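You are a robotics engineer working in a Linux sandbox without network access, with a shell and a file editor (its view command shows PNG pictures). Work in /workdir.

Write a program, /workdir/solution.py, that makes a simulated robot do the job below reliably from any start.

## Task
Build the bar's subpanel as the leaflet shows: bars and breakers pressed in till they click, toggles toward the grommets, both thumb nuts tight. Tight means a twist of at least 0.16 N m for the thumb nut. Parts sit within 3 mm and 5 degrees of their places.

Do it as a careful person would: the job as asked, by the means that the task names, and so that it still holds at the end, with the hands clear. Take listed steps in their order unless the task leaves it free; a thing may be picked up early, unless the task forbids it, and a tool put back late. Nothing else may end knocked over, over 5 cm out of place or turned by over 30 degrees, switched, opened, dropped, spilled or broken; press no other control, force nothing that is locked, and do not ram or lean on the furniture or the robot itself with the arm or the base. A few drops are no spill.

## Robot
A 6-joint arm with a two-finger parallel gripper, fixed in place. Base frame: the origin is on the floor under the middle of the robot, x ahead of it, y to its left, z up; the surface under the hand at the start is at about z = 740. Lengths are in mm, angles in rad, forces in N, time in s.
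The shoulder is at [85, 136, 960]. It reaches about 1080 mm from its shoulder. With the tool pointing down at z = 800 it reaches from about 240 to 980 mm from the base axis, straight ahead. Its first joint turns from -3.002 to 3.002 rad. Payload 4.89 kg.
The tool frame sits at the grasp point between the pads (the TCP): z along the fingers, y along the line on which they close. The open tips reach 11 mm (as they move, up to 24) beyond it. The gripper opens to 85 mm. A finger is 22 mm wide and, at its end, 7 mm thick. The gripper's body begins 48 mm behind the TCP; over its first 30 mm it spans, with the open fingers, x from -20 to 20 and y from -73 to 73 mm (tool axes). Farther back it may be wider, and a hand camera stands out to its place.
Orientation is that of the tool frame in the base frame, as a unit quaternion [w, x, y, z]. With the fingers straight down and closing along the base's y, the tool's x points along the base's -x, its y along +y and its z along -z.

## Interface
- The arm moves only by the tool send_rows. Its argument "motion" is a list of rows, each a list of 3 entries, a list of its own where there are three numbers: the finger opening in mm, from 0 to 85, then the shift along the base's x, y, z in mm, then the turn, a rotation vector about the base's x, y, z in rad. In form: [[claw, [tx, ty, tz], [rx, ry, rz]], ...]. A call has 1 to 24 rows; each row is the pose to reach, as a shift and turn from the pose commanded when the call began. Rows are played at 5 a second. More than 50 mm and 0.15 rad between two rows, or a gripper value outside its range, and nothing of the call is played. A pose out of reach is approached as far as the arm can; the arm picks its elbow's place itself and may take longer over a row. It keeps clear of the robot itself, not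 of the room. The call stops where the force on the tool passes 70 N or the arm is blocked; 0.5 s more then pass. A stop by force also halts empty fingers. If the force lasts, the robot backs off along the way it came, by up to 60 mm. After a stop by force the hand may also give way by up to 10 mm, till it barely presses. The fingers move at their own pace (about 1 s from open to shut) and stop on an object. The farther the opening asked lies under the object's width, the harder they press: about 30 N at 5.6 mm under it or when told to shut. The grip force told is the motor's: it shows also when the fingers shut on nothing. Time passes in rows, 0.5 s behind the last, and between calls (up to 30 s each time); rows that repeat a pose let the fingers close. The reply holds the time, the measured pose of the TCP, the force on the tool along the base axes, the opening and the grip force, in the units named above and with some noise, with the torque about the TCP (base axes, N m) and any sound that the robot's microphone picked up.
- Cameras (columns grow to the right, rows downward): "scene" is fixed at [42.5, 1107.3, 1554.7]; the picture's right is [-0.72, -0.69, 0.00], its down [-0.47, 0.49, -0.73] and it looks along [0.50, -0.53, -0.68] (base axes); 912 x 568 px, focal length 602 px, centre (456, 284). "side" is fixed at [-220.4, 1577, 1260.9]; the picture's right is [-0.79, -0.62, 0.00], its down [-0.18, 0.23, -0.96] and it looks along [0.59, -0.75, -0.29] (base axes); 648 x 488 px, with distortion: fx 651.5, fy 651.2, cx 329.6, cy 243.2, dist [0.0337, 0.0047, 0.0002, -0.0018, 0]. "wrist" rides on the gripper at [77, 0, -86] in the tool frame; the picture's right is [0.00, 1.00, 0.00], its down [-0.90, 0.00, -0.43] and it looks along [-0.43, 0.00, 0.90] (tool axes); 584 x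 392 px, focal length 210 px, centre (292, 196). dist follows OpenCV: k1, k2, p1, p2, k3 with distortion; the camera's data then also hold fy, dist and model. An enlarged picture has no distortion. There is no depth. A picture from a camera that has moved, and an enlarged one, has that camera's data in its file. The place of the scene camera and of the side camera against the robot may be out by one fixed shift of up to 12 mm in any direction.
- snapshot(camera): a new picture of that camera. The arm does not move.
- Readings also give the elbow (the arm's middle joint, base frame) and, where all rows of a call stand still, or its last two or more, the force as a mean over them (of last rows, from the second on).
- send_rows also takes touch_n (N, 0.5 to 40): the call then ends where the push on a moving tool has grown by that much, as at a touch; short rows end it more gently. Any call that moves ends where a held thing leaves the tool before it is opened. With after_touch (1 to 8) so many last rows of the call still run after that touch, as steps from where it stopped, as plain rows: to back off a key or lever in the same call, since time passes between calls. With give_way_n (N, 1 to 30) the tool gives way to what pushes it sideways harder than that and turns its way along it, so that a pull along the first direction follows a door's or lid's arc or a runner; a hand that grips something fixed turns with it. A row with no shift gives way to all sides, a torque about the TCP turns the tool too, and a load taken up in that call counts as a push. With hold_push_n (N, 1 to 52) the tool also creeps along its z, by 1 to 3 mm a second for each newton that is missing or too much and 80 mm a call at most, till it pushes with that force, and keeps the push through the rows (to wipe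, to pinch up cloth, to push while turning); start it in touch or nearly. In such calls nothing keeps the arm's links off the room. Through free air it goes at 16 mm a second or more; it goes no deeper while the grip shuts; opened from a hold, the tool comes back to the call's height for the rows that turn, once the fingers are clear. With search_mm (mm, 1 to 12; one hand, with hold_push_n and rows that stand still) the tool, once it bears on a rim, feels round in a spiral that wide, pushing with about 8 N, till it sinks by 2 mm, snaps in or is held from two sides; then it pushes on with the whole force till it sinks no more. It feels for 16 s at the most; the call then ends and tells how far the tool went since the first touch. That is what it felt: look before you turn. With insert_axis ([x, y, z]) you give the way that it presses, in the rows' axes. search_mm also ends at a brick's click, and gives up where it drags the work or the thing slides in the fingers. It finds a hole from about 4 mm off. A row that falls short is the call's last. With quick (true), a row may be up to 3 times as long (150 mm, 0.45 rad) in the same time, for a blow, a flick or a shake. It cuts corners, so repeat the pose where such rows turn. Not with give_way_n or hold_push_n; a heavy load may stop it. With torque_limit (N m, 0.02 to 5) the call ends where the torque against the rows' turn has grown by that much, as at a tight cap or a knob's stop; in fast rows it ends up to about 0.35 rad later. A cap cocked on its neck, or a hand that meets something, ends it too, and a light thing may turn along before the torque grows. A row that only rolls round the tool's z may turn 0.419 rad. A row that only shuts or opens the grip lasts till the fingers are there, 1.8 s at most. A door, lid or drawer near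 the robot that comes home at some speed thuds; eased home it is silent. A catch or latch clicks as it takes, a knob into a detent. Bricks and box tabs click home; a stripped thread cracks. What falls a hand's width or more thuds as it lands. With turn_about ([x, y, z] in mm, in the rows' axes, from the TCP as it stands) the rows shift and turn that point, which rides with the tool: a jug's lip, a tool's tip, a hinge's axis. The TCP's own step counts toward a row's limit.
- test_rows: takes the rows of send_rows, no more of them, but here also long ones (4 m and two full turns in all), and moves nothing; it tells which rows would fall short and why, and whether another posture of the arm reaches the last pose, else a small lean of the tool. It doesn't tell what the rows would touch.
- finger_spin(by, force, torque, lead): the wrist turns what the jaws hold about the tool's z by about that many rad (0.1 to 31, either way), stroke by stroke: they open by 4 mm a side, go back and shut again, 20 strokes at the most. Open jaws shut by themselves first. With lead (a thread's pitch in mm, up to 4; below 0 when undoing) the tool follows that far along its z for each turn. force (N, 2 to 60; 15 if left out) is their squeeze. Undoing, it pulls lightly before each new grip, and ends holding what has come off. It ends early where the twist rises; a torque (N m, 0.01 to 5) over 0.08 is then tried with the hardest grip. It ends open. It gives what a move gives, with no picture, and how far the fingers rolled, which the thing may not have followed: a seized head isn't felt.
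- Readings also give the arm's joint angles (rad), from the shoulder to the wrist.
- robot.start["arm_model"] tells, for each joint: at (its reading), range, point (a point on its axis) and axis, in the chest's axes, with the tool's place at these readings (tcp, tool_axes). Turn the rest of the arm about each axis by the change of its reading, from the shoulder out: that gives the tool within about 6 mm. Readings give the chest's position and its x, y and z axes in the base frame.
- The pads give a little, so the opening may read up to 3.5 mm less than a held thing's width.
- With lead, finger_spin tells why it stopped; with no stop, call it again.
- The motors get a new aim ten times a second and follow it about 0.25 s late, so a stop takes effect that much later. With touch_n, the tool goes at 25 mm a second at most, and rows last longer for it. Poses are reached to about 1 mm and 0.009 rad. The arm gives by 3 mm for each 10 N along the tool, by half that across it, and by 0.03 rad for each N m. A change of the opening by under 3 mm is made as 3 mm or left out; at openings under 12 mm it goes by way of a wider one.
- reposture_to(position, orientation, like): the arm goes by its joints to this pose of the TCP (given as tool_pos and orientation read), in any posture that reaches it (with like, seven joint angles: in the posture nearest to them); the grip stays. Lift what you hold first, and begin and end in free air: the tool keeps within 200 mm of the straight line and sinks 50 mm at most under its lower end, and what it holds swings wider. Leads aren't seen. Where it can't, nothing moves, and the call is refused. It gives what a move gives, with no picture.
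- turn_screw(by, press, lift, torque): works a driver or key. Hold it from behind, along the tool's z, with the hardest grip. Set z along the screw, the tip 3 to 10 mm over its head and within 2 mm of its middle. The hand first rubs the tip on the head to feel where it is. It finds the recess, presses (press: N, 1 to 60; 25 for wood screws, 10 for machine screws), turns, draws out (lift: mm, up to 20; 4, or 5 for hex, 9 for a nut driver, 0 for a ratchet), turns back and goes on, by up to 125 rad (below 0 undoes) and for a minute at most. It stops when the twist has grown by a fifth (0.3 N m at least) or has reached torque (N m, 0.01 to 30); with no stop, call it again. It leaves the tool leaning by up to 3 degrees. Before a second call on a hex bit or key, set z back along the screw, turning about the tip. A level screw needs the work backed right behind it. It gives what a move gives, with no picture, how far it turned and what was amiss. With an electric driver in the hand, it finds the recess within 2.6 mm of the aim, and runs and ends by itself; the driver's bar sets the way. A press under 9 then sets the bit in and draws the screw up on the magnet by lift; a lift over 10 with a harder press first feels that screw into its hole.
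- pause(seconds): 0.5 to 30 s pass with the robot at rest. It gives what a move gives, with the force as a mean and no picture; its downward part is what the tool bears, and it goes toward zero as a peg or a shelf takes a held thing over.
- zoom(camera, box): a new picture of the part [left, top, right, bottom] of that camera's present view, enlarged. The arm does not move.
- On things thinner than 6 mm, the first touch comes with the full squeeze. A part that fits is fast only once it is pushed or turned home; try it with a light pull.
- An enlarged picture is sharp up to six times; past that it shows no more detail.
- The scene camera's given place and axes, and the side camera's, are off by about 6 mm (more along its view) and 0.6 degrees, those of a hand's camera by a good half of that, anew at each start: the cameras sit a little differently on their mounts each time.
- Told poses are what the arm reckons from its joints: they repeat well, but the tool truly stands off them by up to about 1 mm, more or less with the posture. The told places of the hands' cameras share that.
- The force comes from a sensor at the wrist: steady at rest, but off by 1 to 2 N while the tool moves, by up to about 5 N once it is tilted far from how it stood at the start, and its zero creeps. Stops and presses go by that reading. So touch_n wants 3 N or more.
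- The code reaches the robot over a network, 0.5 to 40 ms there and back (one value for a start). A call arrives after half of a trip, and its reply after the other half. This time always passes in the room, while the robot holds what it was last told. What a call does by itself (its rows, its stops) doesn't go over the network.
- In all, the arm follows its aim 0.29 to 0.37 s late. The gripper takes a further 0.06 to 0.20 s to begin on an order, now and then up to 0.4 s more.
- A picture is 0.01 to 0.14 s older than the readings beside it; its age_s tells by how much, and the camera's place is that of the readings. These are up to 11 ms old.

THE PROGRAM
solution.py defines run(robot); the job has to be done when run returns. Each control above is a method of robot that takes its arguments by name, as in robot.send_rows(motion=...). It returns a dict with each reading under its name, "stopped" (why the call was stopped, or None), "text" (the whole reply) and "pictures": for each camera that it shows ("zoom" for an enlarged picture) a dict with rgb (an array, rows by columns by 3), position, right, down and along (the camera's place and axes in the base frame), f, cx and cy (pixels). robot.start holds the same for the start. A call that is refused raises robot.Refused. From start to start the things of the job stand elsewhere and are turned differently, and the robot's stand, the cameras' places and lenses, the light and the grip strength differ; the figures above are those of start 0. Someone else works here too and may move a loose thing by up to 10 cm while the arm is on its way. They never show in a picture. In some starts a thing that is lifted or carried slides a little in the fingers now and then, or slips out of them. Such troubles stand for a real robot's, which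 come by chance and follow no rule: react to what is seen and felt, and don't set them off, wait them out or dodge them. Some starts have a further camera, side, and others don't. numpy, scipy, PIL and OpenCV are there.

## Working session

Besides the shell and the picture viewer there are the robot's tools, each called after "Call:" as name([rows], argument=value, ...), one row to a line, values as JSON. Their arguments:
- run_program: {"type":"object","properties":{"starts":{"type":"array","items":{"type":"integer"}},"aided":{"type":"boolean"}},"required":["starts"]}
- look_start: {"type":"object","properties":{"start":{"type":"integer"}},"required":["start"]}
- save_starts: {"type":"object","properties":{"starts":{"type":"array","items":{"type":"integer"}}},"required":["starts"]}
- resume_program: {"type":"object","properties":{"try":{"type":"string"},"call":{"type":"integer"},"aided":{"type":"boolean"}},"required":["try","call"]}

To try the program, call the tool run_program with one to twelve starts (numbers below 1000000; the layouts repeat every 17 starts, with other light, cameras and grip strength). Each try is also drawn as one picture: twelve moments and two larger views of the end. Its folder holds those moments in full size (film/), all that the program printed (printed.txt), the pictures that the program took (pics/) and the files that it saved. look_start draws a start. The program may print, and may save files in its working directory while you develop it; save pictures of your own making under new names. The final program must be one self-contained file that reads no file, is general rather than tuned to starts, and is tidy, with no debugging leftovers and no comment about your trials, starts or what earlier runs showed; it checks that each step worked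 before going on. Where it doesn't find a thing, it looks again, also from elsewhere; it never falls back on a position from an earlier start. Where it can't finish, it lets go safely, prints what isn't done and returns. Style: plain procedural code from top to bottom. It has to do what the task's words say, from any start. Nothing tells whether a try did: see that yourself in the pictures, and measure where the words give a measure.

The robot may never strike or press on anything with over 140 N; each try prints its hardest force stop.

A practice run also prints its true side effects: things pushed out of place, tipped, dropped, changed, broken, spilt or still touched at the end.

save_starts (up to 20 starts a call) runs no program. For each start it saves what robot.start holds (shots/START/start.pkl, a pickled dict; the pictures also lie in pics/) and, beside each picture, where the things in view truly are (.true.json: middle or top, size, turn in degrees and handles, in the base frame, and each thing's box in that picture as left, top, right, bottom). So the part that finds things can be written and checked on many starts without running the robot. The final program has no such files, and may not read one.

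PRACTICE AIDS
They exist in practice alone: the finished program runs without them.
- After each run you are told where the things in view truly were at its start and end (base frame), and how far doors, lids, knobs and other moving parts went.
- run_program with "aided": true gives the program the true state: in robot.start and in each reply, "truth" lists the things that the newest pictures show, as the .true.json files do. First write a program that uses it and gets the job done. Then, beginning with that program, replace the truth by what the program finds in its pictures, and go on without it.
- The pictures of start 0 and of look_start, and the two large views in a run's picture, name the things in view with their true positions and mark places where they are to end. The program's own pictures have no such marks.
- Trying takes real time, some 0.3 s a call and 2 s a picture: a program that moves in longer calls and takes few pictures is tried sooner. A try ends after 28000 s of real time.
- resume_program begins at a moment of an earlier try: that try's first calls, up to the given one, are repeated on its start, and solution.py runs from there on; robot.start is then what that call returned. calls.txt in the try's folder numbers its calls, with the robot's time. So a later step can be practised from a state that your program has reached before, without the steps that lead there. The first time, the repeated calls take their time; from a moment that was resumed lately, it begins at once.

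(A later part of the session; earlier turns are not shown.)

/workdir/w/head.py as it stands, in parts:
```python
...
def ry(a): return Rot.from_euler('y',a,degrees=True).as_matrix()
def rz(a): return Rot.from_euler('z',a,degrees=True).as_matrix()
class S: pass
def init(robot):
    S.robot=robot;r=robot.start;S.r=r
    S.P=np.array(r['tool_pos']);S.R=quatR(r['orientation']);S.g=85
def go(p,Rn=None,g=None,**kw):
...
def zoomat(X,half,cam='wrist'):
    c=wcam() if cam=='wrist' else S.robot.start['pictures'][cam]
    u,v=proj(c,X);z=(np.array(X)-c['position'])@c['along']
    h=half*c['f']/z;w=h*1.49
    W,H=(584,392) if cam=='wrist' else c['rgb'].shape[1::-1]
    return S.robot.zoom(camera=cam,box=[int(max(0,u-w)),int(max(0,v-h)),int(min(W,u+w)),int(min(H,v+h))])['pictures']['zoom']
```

View /workdir/w/a.png

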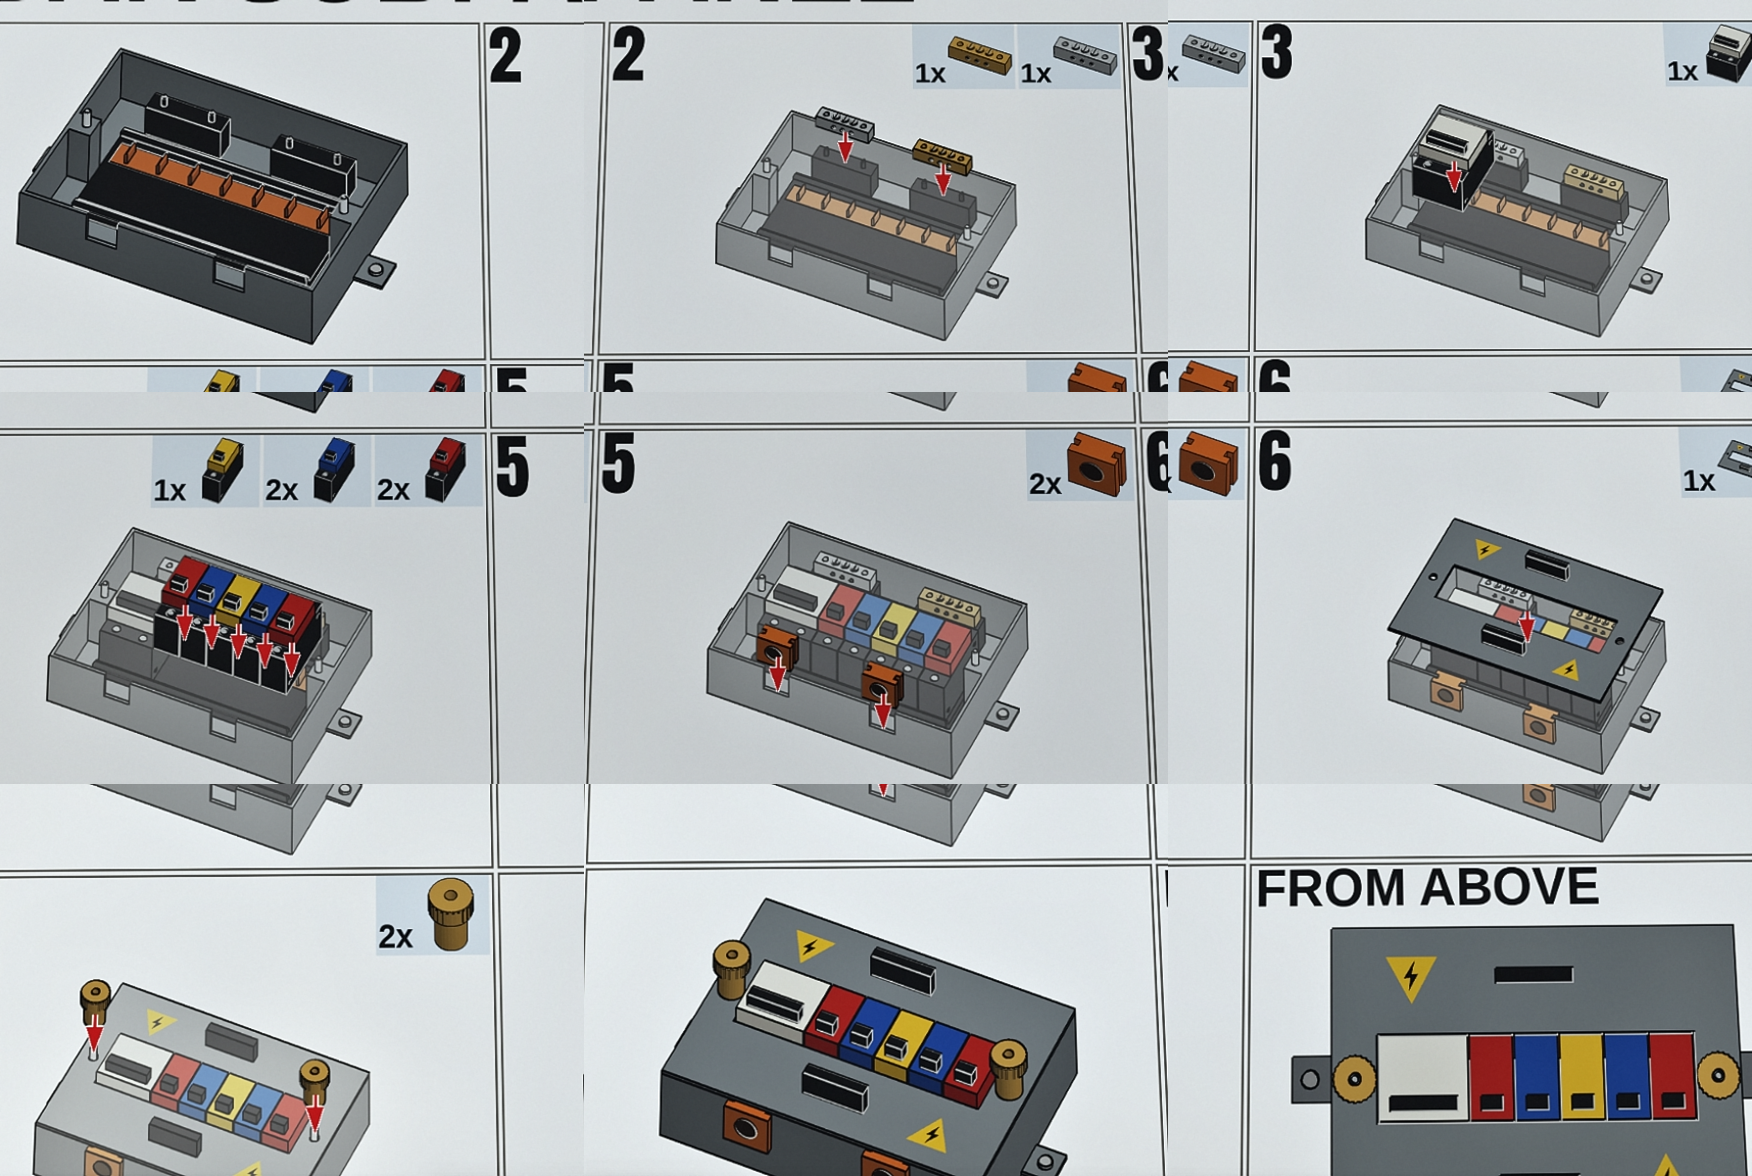

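```bash
cd /workdir
cat w/head.py > solution.py; cat >> solution.py <<'EOF'
def lookat(X,dist,az,el,half,name,roll=0):
    # camera at distance dist from X; el = angle from vertical; az = direction the camera looks toward
    R=rz(az)@ry(25.5-el-8)@D
    d=rz(az)@np.array([np.sin(np.radians(el)),0,-np.cos(np.radians(el))])
    cam=np.array(X)-d*dist
    p=cam-R@[77,0,-86]
    if np.linalg.norm(p-S.P)>60 or not np.allclose(R,S.R,atol=.2):
        go([S.P[0],S.P[1],max(S.P[2],930)]); go([p[0],p[1],max(p[2],930)],R)
    go(p,R); S.r=S.robot.pause(seconds=.5)
    z=zoomat(X,half)
    S.pics.append((name,z,S.r))
def run(robot):
    import pickle
    init(robot);S.pics=[]
    go([500,500,1050],D)
    B=[655,618,760]
    for az,el,dist in ((0,10,260),(0,35,260),(70,15,280),(-70,15,280),(-90,40,280),(60,40,280)):
        lookat(B,dist,az,el,95,'box')
    for nm,X,h in (('red',[428,559,752],55),('main',[634,387,765],60),('gbar',[529,781,746],32),('nbar',[533,493,746],32),('nut',[487,716,751],26),('grom',[437,711,755],26),('cover',[514,906,755],130)):
        for az,el in ((0,15),(80,45),(-20,45),(-100,45)):
            lookat(X,(210 if nm!='cover' else 300),az,el,h,nm)
    pickle.dump(S.pics,open('pics.pkl','wb'))
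EOF
```

```text
(no output)
```

Call:
run_program(starts=[0])

```text
start 0: the program ran to its end; ended at 201 s after 171 calls; force stops 0; side effects: none; picture: runs/004_start0/film.png
truly, at the start (base frame, mm): cable grommet middle [437.0, 711.0, 755.0], turned 111.0 degrees; cable grommet middle [481.0, 475.0, 755.0], turned -57.0 degrees; subpanel cover middle [514.0, 906.0, 762.0], turned -3.0 degrees; main breaker middle [634.0, 387.0, 765.0], turned 79.0 degrees; red breaker middle [428.0, 559.0, 752.0], turned 60.0 degrees; blue breaker middle [425.0, 314.0, 752.0], turned -123.0 degrees; yellow breaker middle [526.0, 361.0, 752.0], turned 114.0 degrees; blue breaker middle [414.0, 426.0, 752.0], turned 95.0 degrees; red breaker middle [660.0, 442.0, 752.0], turned -99.0 degrees; neutral bar middle [533.0, 493.0, 746.0], turned 106.0 degrees; ground bar middle [529.0, 781.0, 746.0], turned 153.0 degrees; thumb nut middle [487.0, 716.0, 751.0], turned 40.0 degrees; thumb nut middle [748.0, 407.0, 751.0], turned -96.0 degrees; yellow plug middle [505.0, 87.0, 746.0], turned -90.0 degrees; red plug middle [675.0, 67.0, 746.0], turned -90.0 degrees; black plug middle [470.0, 167.0, 746.0], turned -90.0 degrees
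truly, at the end (base frame, mm): cable grommet middle [437.0, 711.0, 755.0], turned 111.0 degrees; cable grommet middle [481.0, 475.0, 755.0], turned -57.0 degrees; subpanel cover middle [514.0, 906.0, 762.0], turned -3.0 degrees; main breaker middle [634.0, 387.0, 765.0], turned 79.0 degrees; red breaker middle [428.0, 559.0, 752.0], turned 60.0 degrees; blue breaker middle [425.0, 314.0, 752.0], turned -123.0 degrees; yellow breaker middle [526.0, 361.0, 752.0], turned 114.0 degrees; blue breaker middle [414.0, 426.0, 752.0], turned 95.0 degrees; red breaker middle [660.0, 442.0, 752.0], turned -99.0 degrees; neutral bar middle [533.0, 493.0, 746.0], turned 106.0 degrees; ground bar middle [529.0, 781.0, 746.0], turned 153.0 degrees; thumb nut middle [487.0, 716.0, 751.0], turned 40.0 degrees; thumb nut middle [748.0, 407.0, 751.0], turned -96.0 degrees; cover rest middle [514.0, 906.0, 746.0], turned -93.0 degrees; subpanel leaflet middle [827.0, 658.0, 873.0], turned -89.0 degrees
```

```bash
cd /workdir; cat runs/004_start0/printed.txt; python3 -c "
import cv2,numpy as np,pickle
P=pickle.load(open('runs/004_start0/pics.pkl','rb'))
def sheet(idx,n,f):
    ims=[cv2.putText(cv2.resize(P[i][1]['rgb'][:,:,::-1].copy(),(584,392)),str(i),(5,25),0,.8,(0,0,255),2) for i in idx]
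    cv2.imwrite(f,np.vstack([np.hstack(ims[k:k+n]) for k in range(0,len(ims),n)]))
sheet(range(6),3,'w/a.png');sheet(range(6,18),4,'w/b.png');sheet(range(22,34),4,'w/c.png')
print(P[0][2]['text'])
"
```

```text
t: 7.6
tool_pos: [675.2, 617.9, 921.0]
orientation: [-0.063, -0.001, 0.998, 0.001]
ft_force: [0.1, -0.2, 0.4]
mean force: [0.22, -0.21, 0.15]
moment: [0.04, 0.04, -0.01]
finger_gap: 85.3
finger_force: 0.0
joint angles: [0.613, 1.201, 0.0, 0.222, 1.319, 1.497, 0.607]
elbow: [379.9, 233.9, 1113.8]
chest position: [0.0, 0.0, 960.0]
chest axes: [[1.0, 0.0, 0.0], [0.0, 1.0, 0.0], [0.0, 0.0, 1.0]]
```

View /workdir/w/a.png

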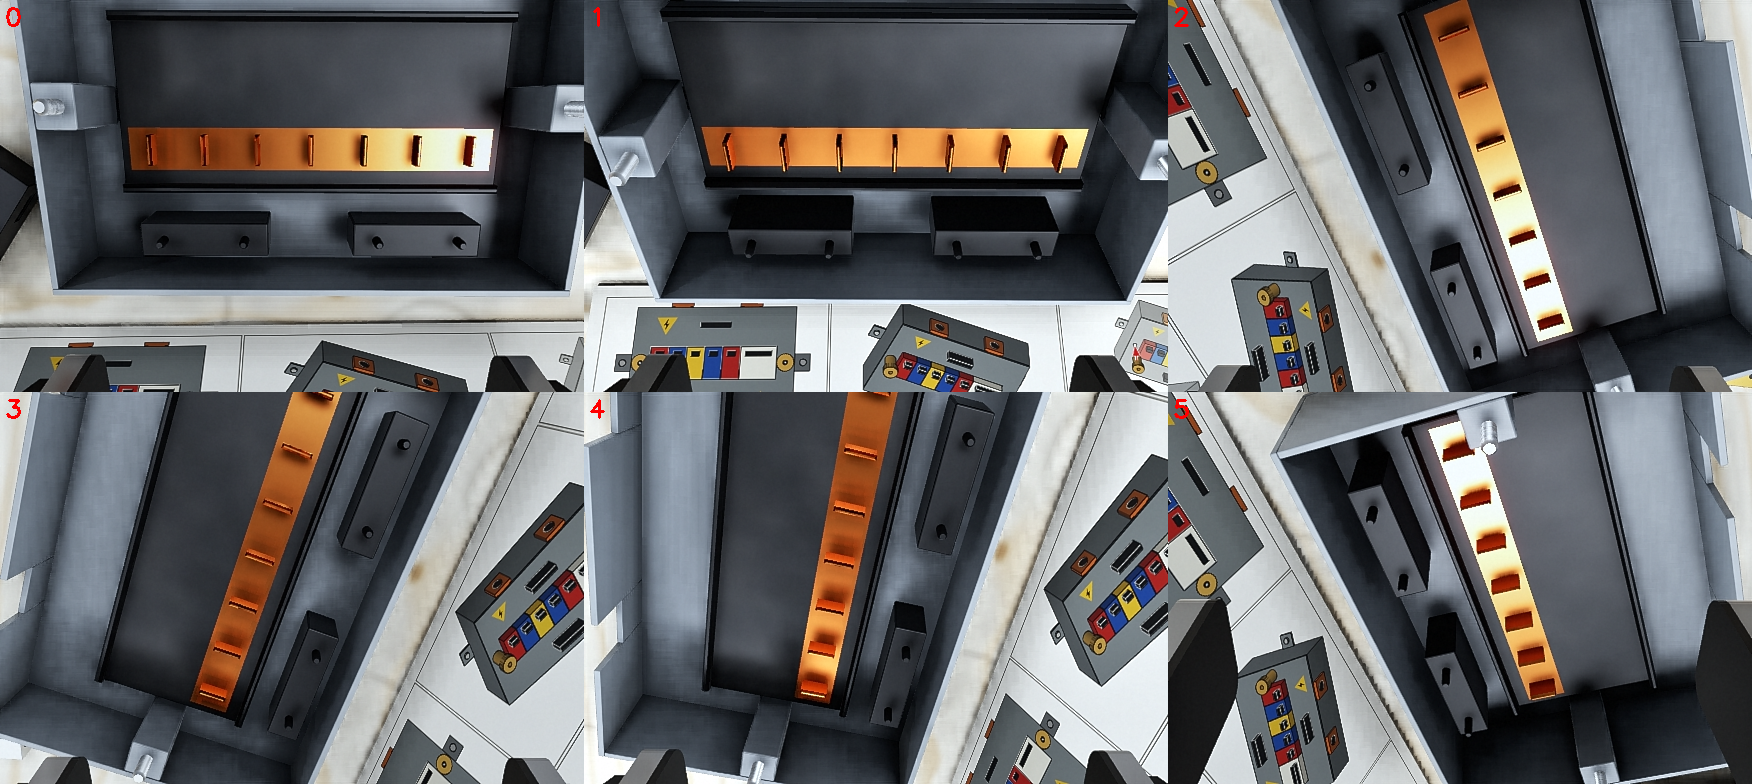

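View /workdir/w/b.png

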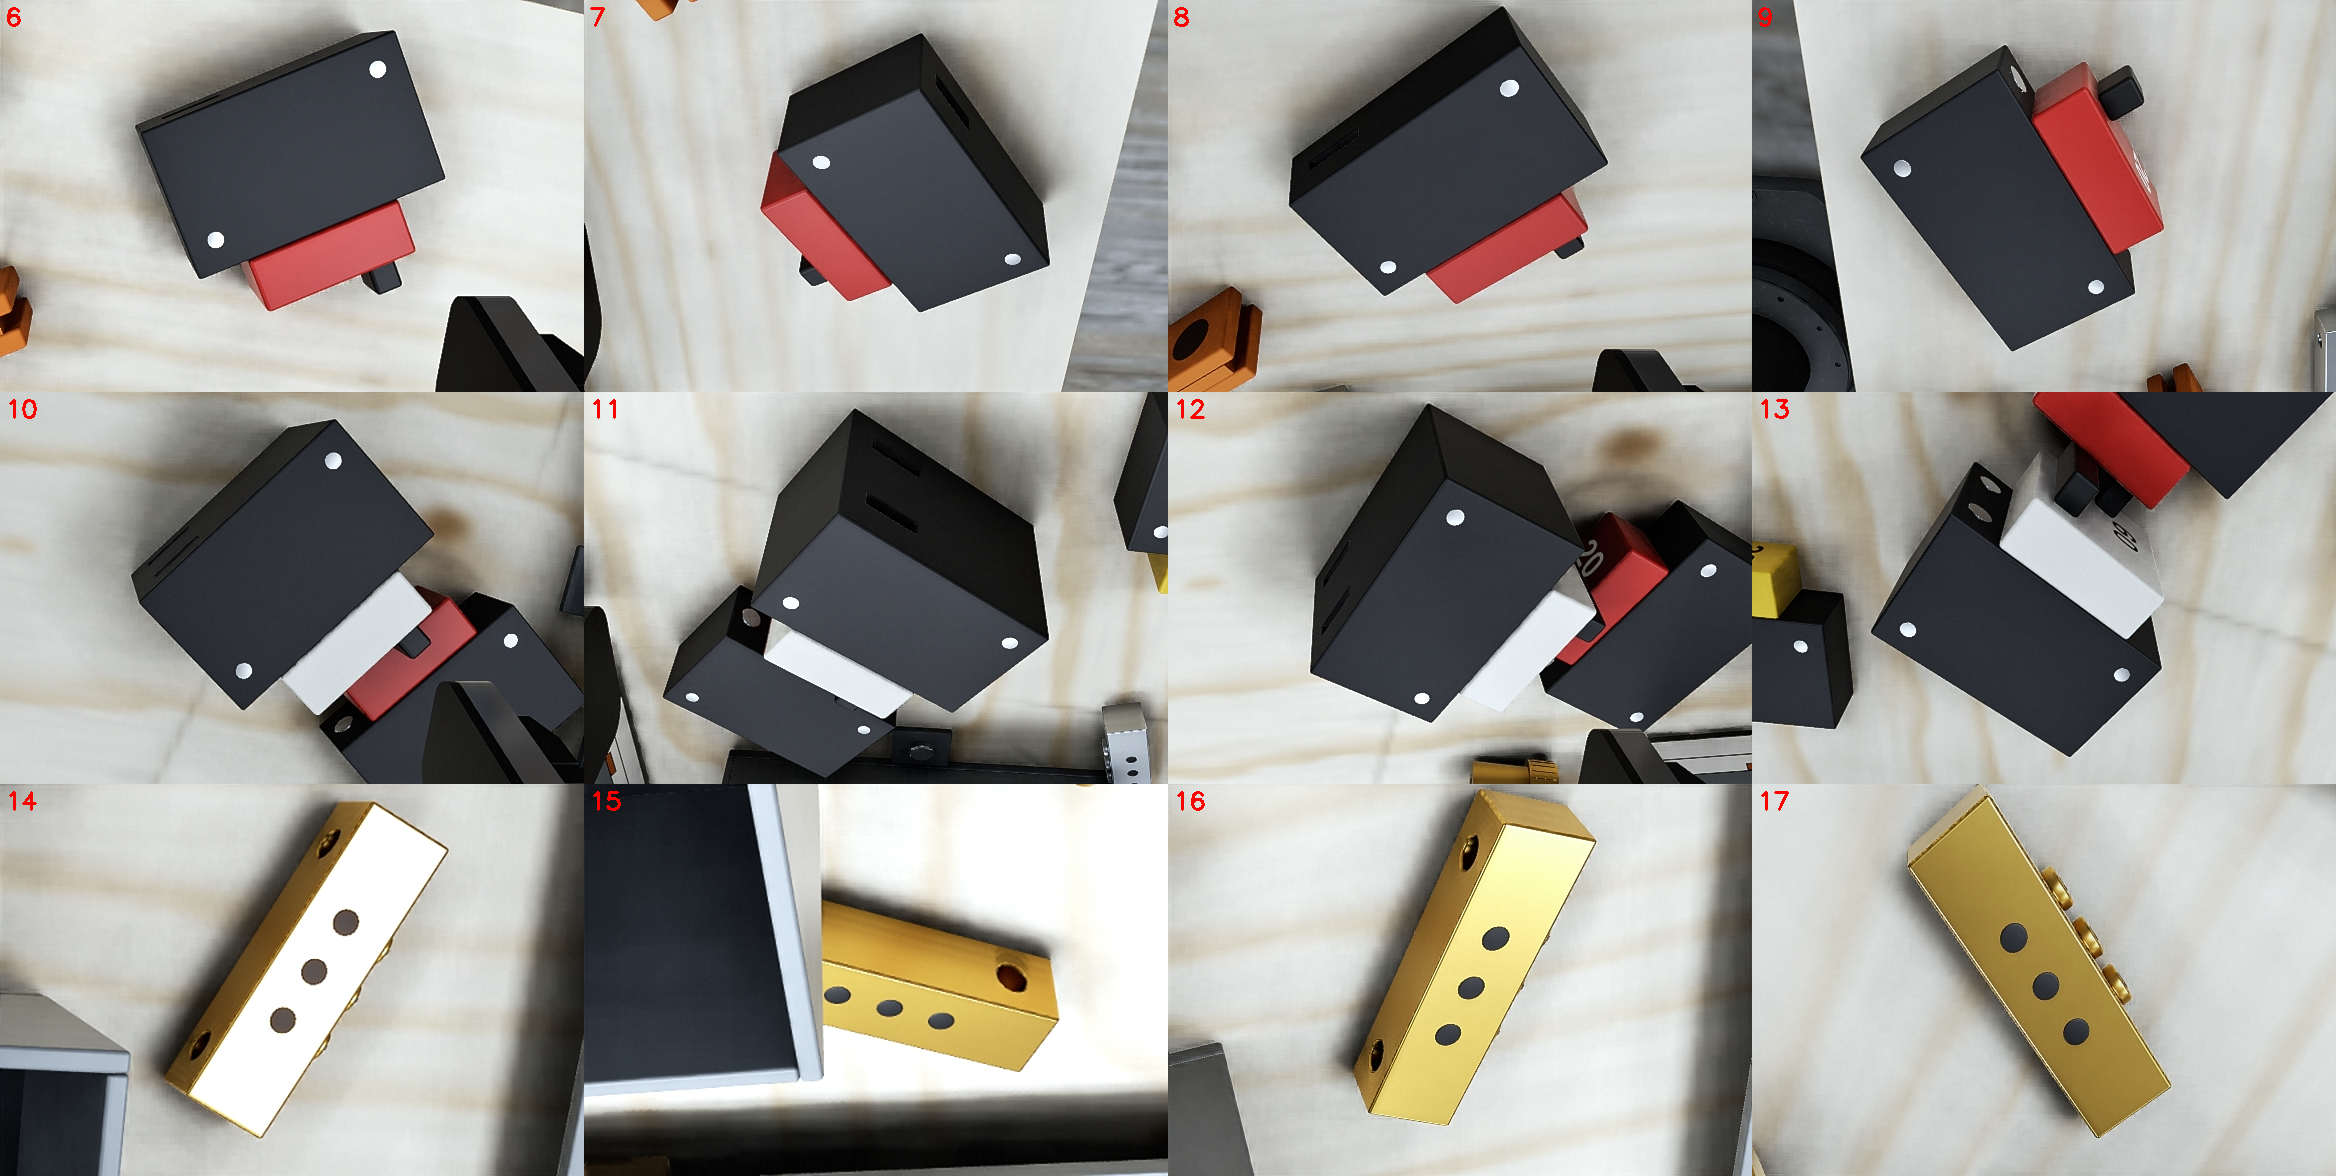

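View /workdir/w/c.png

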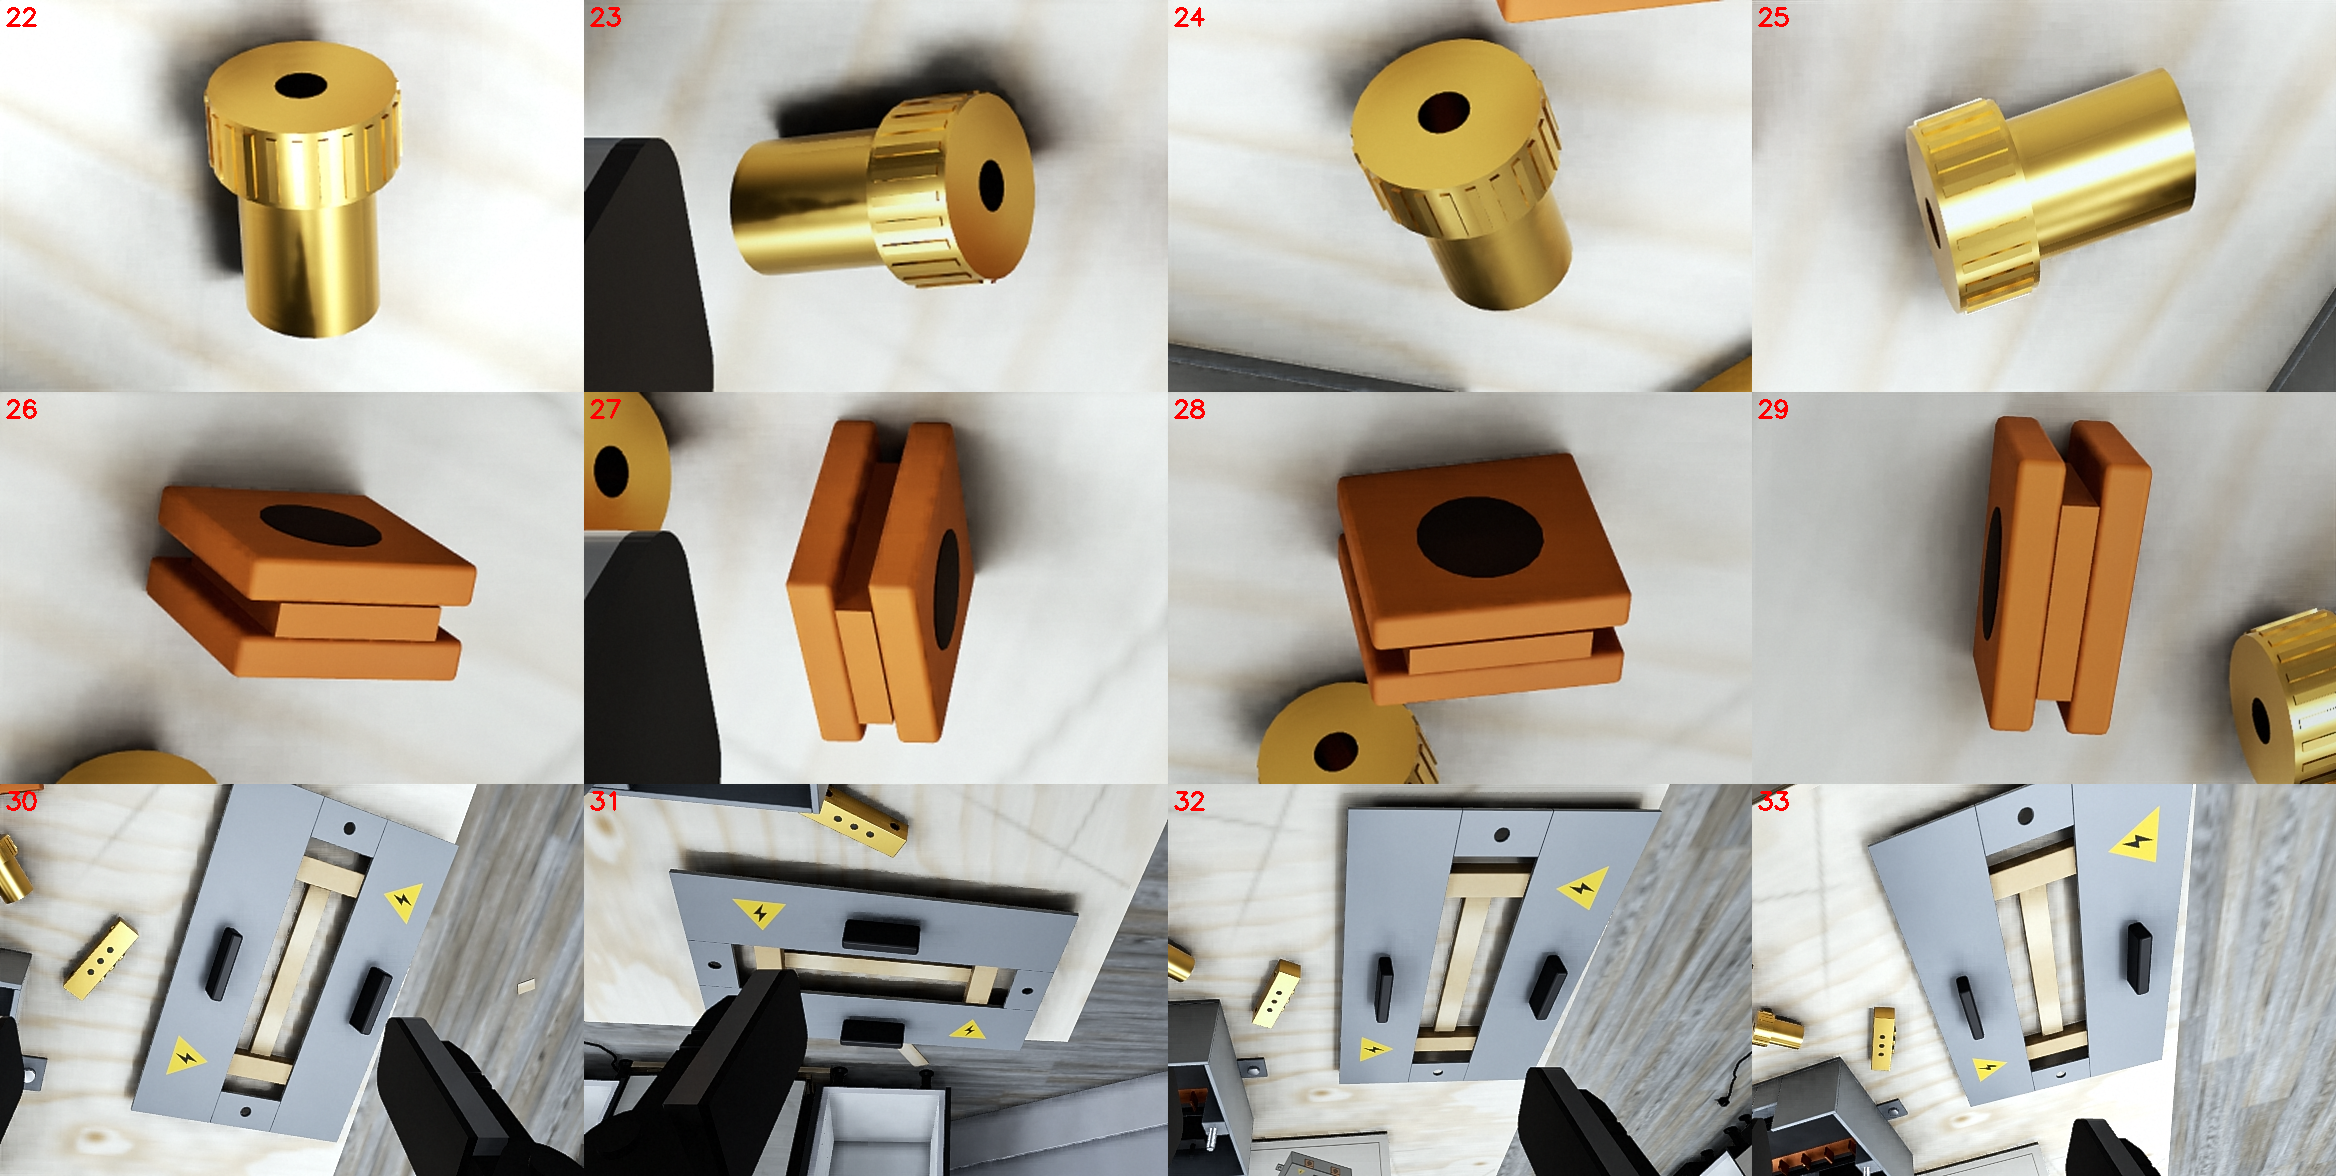

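```bash
cd /workdir; cat w/head.py > solution.py; cat >> solution.py <<'EOF'
def lookat(X,dist,az,el,half,name,extra=()):
    R=rz(az)@ry(25.5-el-8)@D
    d=rz(az)@np.array([np.sin(np.radians(el)),0,-np.cos(np.radians(el))])
    cam=np.array(X)-d*dist
    p=cam-R@[77,0,-86]
    go([S.P[0],S.P[1],max(S.P[2],930)]); go([p[0],p[1],max(p[2],930)],R)
    go(p,R); S.r=S.robot.pause(seconds=.5)
    z=zoomat(X,half)
    S.pics.append((name,z,S.r))
    for X2,h in extra: S.pics.append((name+'x',zoomat(X2,h),S.r))
def run(robot):
    import pickle
    init(robot);S.pics=[]
    go([500,500,1050],D)
    B=[632,620,770]
    for az,el,dist in ((0,5,300),(0,45,260),(75,15,300),(-70,15,300),(-90,40,280),(60,45,280),(170,10,300)):
        if az==170: 
            go([500,500,1050],rz(-90)@D); az=-170
        lookat(B,dist,az,el,125,'box',[([555,570,780],35),([632,725,790],35),([690,665,775],35)])
    go([500,500,1100],rz(-90)@D)
    go([500,500,1100],D)
    for p in ([500,400,1150],[500,600,1150],[450,800,1150]):
        go(p,D);S.r=robot.pause(seconds=.5)
        S.pics.append(('wide',robot.zoom(camera='wrist',box=[0,0,584,392])['pictures']['zoom'],S.r))
    for yaw,g in ((45,85),(-45,85),(45,24),(45,0),(45,50)):
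        go([400,780,950],rz(yaw)@D,g);S.r=robot.pause(seconds=1.5)
        S.pics.append(('grip',zoomat([400,780,1020],130,'side'),S.r))
        S.pics.append(('fing',robot.zoom(camera='wrist',box=[142,170,442,371])['pictures']['zoom'],S.r))
    S.pics.append(('arm',robot.snapshot(camera='side')['pictures']['side'],S.r))
    S.pics.append(('arm',robot.snapshot(camera='scene')['pictures']['scene'],S.r))
    pickle.dump(S.pics,open('pics.pkl','wb'))
EOF
```

```text
(no output)
```

Call:
run_program(starts=[0], aided=true)

```text
start 0: the program ran to its end; ended at 80 s after 91 calls; force stops 0; side effects: none; picture: runs/005_start0/film.png
truly, at the start (base frame, mm): cable grommet middle [437.0, 711.0, 755.0], turned 111.0 degrees; cable grommet middle [481.0, 475.0, 755.0], turned -57.0 degrees; subpanel cover middle [514.0, 906.0, 762.0], turned -3.0 degrees; main breaker middle [634.0, 387.0, 765.0], turned 79.0 degrees; red breaker middle [428.0, 559.0, 752.0], turned 60.0 degrees; blue breaker middle [425.0, 314.0, 752.0], turned -123.0 degrees; yellow breaker middle [526.0, 361.0, 752.0], turned 114.0 degrees; blue breaker middle [414.0, 426.0, 752.0], turned 95.0 degrees; red breaker middle [660.0, 442.0, 752.0], turned -99.0 degrees; neutral bar middle [533.0, 493.0, 746.0], turned 106.0 degrees; ground bar middle [529.0, 781.0, 746.0], turned 153.0 degrees; thumb nut middle [487.0, 716.0, 751.0], turned 40.0 degrees; thumb nut middle [748.0, 407.0, 751.0], turned -96.0 degrees; yellow plug middle [505.0, 87.0, 746.0], turned -90.0 degrees; red plug middle [675.0, 67.0, 746.0], turned -90.0 degrees; black plug middle [470.0, 167.0, 746.0], turned -90.0 degrees
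truly, at the end (base frame, mm): cable grommet middle [437.0, 711.0, 755.0], turned 111.0 degrees; cable grommet middle [481.0, 475.0, 755.0], turned -57.0 degrees; subpanel cover middle [514.0, 906.0, 762.0], turned -3.0 degrees; main breaker middle [634.0, 387.0, 765.0], turned 79.0 degrees; red breaker middle [428.0, 559.0, 752.0], turned 60.0 degrees; blue breaker middle [425.0, 314.0, 752.0], turned -123.0 degrees; yellow breaker middle [526.0, 361.0, 752.0], turned 114.0 degrees; blue breaker middle [414.0, 426.0, 752.0], turned 95.0 degrees; red breaker middle [660.0, 442.0, 752.0], turned -99.0 degrees; neutral bar middle [533.0, 493.0, 746.0], turned 106.0 degrees; ground bar middle [529.0, 781.0, 746.0], turned 153.0 degrees; thumb nut middle [487.0, 716.0, 751.0], turned 40.0 degrees; thumb nut middle [748.0, 407.0, 751.0], turned -96.0 degrees; cover rest middle [514.0, 906.0, 746.0], turned -93.0 degrees
```

```bash
cd /workdir; cat > w/util.py <<'EOF'
import cv2,numpy as np,pickle
def sheet(ims,n,f='w/a.png',size=(584,392),labels=None,bgr=False):
    out=[]
    for i,im in enumerate(ims):
        im=np.ascontiguousarray(im if bgr else im[:,:,::-1]).astype(np.uint8)
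        if size: im=cv2.resize(im,size,interpolation=cv2.INTER_AREA)
        cv2.putText(im,str(labels[i] if labels is not None else i),(5,20),0,.6,(0,0,255),2);out.append(im)
    while len(out)%n: out.append(out[0]*0)
    cv2.imwrite(f,np.vstack([np.hstack(out[k:k+n]) for k in range(0,len(out),n)]))
EOF
python3 -c "
import sys;sys.path.insert(0,'w')
from util import *
P=pickle.load(open('runs/005_start0/pics.pkl','rb'))
print([(i,p[0]) for i,p in enumerate(P) if p[0][-1]!='x'])
i=[0,4,24,1,2,3];sheet([P[k][1]['rgb'] for k in i],3,'w/a.png',labels=i)
i=[31,33,35,32,36,41];sheet([P[k][1]['rgb'] for k in i],3,'w/b.png',labels=i)
"
```

```text
[(28, 'wide'), (29, 'wide'), (30, 'wide'), (31, 'grip'), (32, 'fing'), (33, 'grip'), (34, 'fing'), (35, 'grip'), (36, 'fing'), (37, 'grip'), (38, 'fing'), (39, 'grip'), (40, 'fing'), (41, 'arm'), (42, 'arm')]
```

View /workdir/w/a.png

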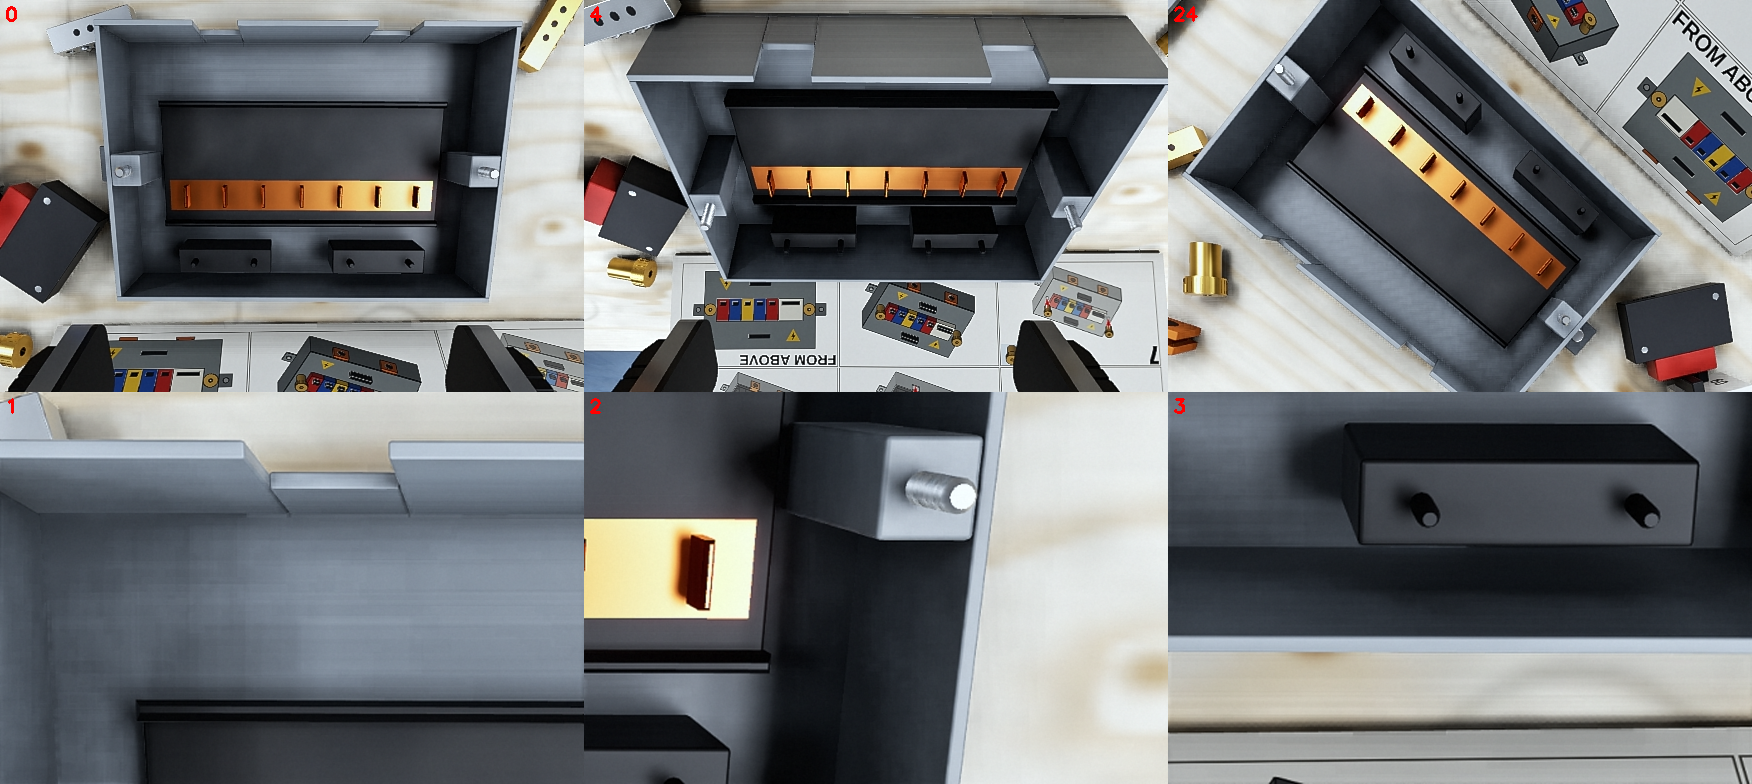

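View /workdir/w/b.png

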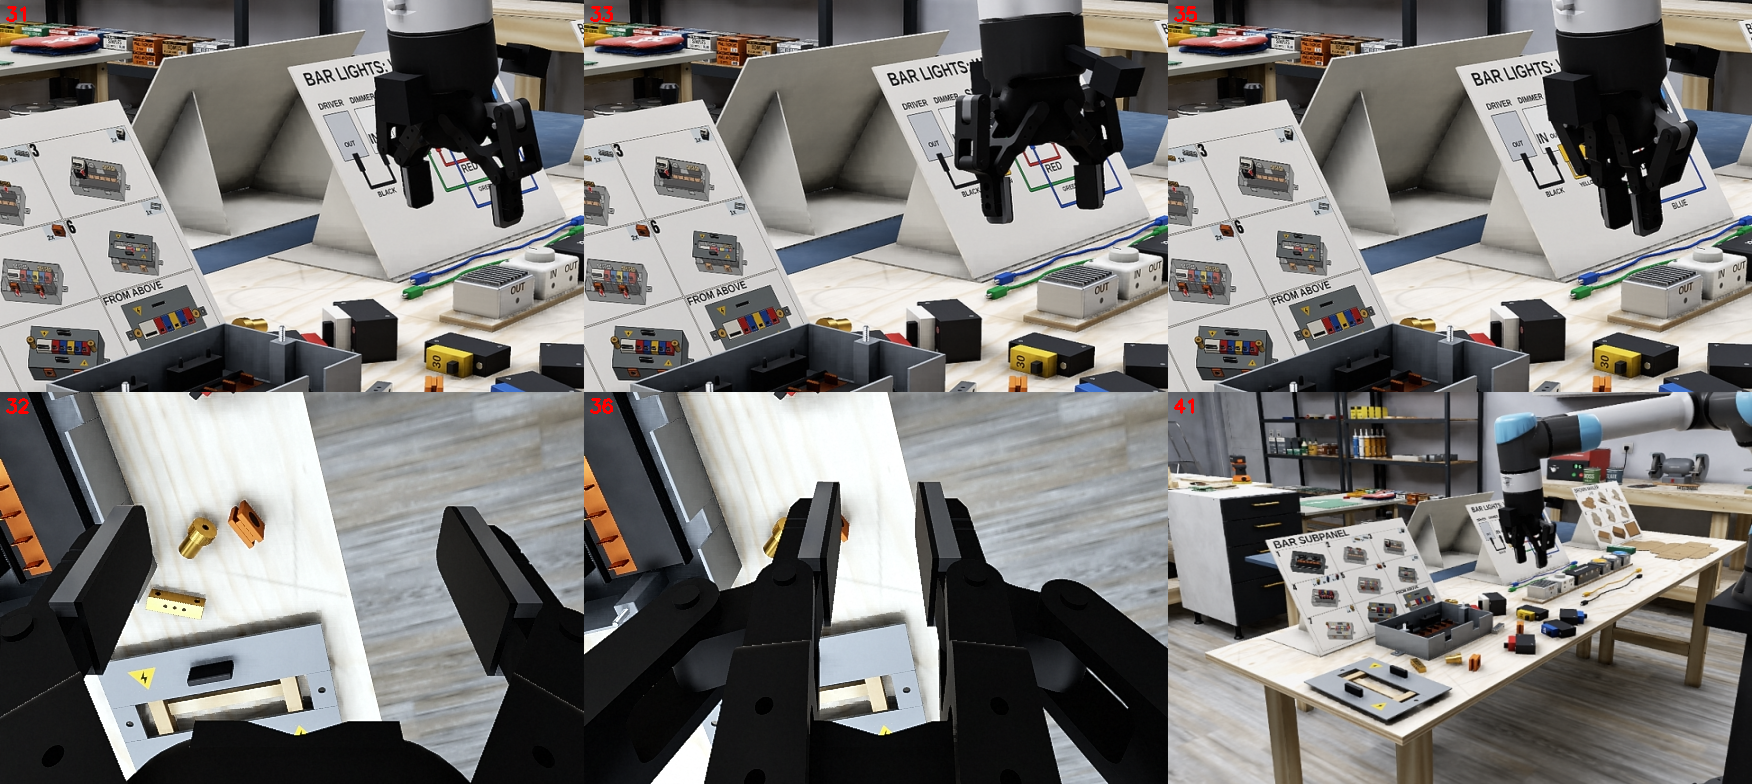

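```bash
cd /workdir; cat > w/tri.py <<'EOF'
import sys;sys.path.insert(0,'w')
from util import *
P=pickle.load(open('runs/005_start0/pics.pkl','rb'))
Q=pickle.load(open('runs/004_start0/pics.pkl','rb'))
def ray(c,u,v):
    d=c['along']+c['right']*(u-c['cx'])/c['f']+c['down']*(v-c['cy'])/c['f'];return c['position'],d/np.linalg.norm(d)
def tri(*obs):
    A=0;b=0
    for c,u,v in obs:
        o,d=ray(c,u,v);M=np.eye(3)-np.outer(d,d);A=A+M;b=b+M@o
    return np.linalg.solve(A,b).round(1)
def onz(c,u,v,z):
    o,d=ray(c,u,v);return (o+d*(z-o[2])/d[2]).round(1)
if __name__=='__main__':
    a,b=P[0][1],P[4][1]
    for n,p,q in [('rimFR',(95,21),(43,77)),('rimBL',(490,302),(473,281)),('rimBR',(118,300),(141,279)),('notch',(191,22),(169,77)),('notch',(243,23),(229,77)),('notch',(370,25),(403,78)),('notchbot',(203,31),(178,44)),('notchbot',(238,31),(230,44)),
      ('stud',(121,172),(120,221)),('stud',(494,174),(493,226)),('stab',(187,196),(186,187)),('stab',(416,198),(419,188)),('peg',(196,264),(203,247)),('peg',(411,265),(397,248)),
      ('hold',(180,250),(188,234)),('hold',(270,272),(271,247)),('hold',(333,250),(329,234)),('rail',(159,102),(141,100)),('rail',(436,225),(432,205)),('cop',(170,180),(168,167)),('cop',(432,211),(433,191)),('post',(110,155),(104,196)),('post',(140,184),(140,217))]:
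        print(n,tri((a,*p),(b,*q)))
    print(onz(Q[32][1],1349-1168,809-784,755),onz(Q[32][1],1661-1168,810-784,755),onz(Q[32][1],1339-1168,1083-784,755))
    for u,v in [(1501,834),(1438,1072),(1459,857),(1538,857),(1411,1063),(1380,957),(1392,957),(1378,1022)]: print(onz(Q[32][1],u-1168,v-784,755 if u>1400 else 773))
    print('red',[onz(Q[6][1],u,v,764) for u,v in [(143,134),(396,33),(445,178),(199,277),(241,260),(269,310),(415,249),(398,200),(378,69),(216,240)]], [onz(Q[6][1],u,v,757) for u,v in [(380,294),(402,285)]])
    print('bar',[onz(Q[17][1],u-1752,v-784,753) for u,v in [(1908,868),(1990,797),(2171,1086),(2097,1137),(2013,938),(2046,986),(2076,1032)]])
    print('grom',[onz(Q[26][1],u,v-392,770) for u,v in [(249,560),(476,566),(470,605),(240,600),(279,603),(440,607),(437,641),(232,676)]])
EOF
python3 w/tri.py
```

```text
rimFR [532.1 511.  794.9]
rimBL [692.1 746.5 792.2]
rimBR [691.9 509.7 792.1]
notch [532.4 562.8 793.9]
notch [532.6 589.3 793.4]
notch [533.1 660.4 792.7]
notchbot [531.9 564.2 768.2]
notchbot [532.  586.3 767.8]
stud [611.4 521.9 805.7]
stud [612.1 728.3 807.8]
stab [631.  549.2 759.7]
stab [632.2 701.4 758.5]
peg [672.6 556.3 777.4]
peg [673.2 694.6 777.4]
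hold [664.7 545.8 772. ]
hold [679.6 604.2 771.9]
hold [664.6 645.2 771.6]
rail [571.4 533.1 752.5]
rail [650.9 716.5 756.4]
cop [621.4 537.4 751.3]
cop [642.1 715.1 751.5]
post [602.7 513.2 795.1]
post [619.1 529.2 796. ]
[391.4 832.3 755. ] [398.1 989.3 755. ] [617.9 820.8 755. ]
[407.5 910.1 755. ]
[609.9 900.8 755. ]
[419.6 890.2 755. ]
[421.5 932.9 755. ]
[596.2 877.9 755. ]
[470.9 848.  773. ]
[471.3 854.9 773. ]
[526.4 848.4 773. ]
red [array([415.6, 511.3, 764. ]), array([376.6, 571.2, 764. ]), array([411.3, 593.9, 764. ]), array([450.3, 533.8, 764. ]), array([443.7, 544. , 764. ]), array([455.8, 554.6, 764. ]), array([431.9, 590.5, 764. ]), array([419.6, 582.6, 764. ]), array([386.6, 568.7, 764. ]), array([439.6, 536.2, 764. ])] [array([447.4, 587. , 757. ]), array([443.7, 592.6, 757. ])]
bar [array([499.1, 787.6, 753. ]), array([506.1, 800.4, 753. ]), array([552.8, 775.9, 753. ]), array([546. , 763.2, 753. ]), array([517.7, 785.4, 753. ]), array([525.8, 781.3, 753. ]), array([533.7, 777.1, 753. ])]
grom [array([432. , 691.9, 770. ]), array([420.1, 721.6, 770. ]), array([424.9, 723.8, 770. ]), array([436.9, 693.5, 770. ]), array([435.2, 698.6, 770. ]), array([426.8, 719.9, 770. ]), array([430.9, 722.1, 770. ]), array([445.9, 697.8, 770. ])]
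```

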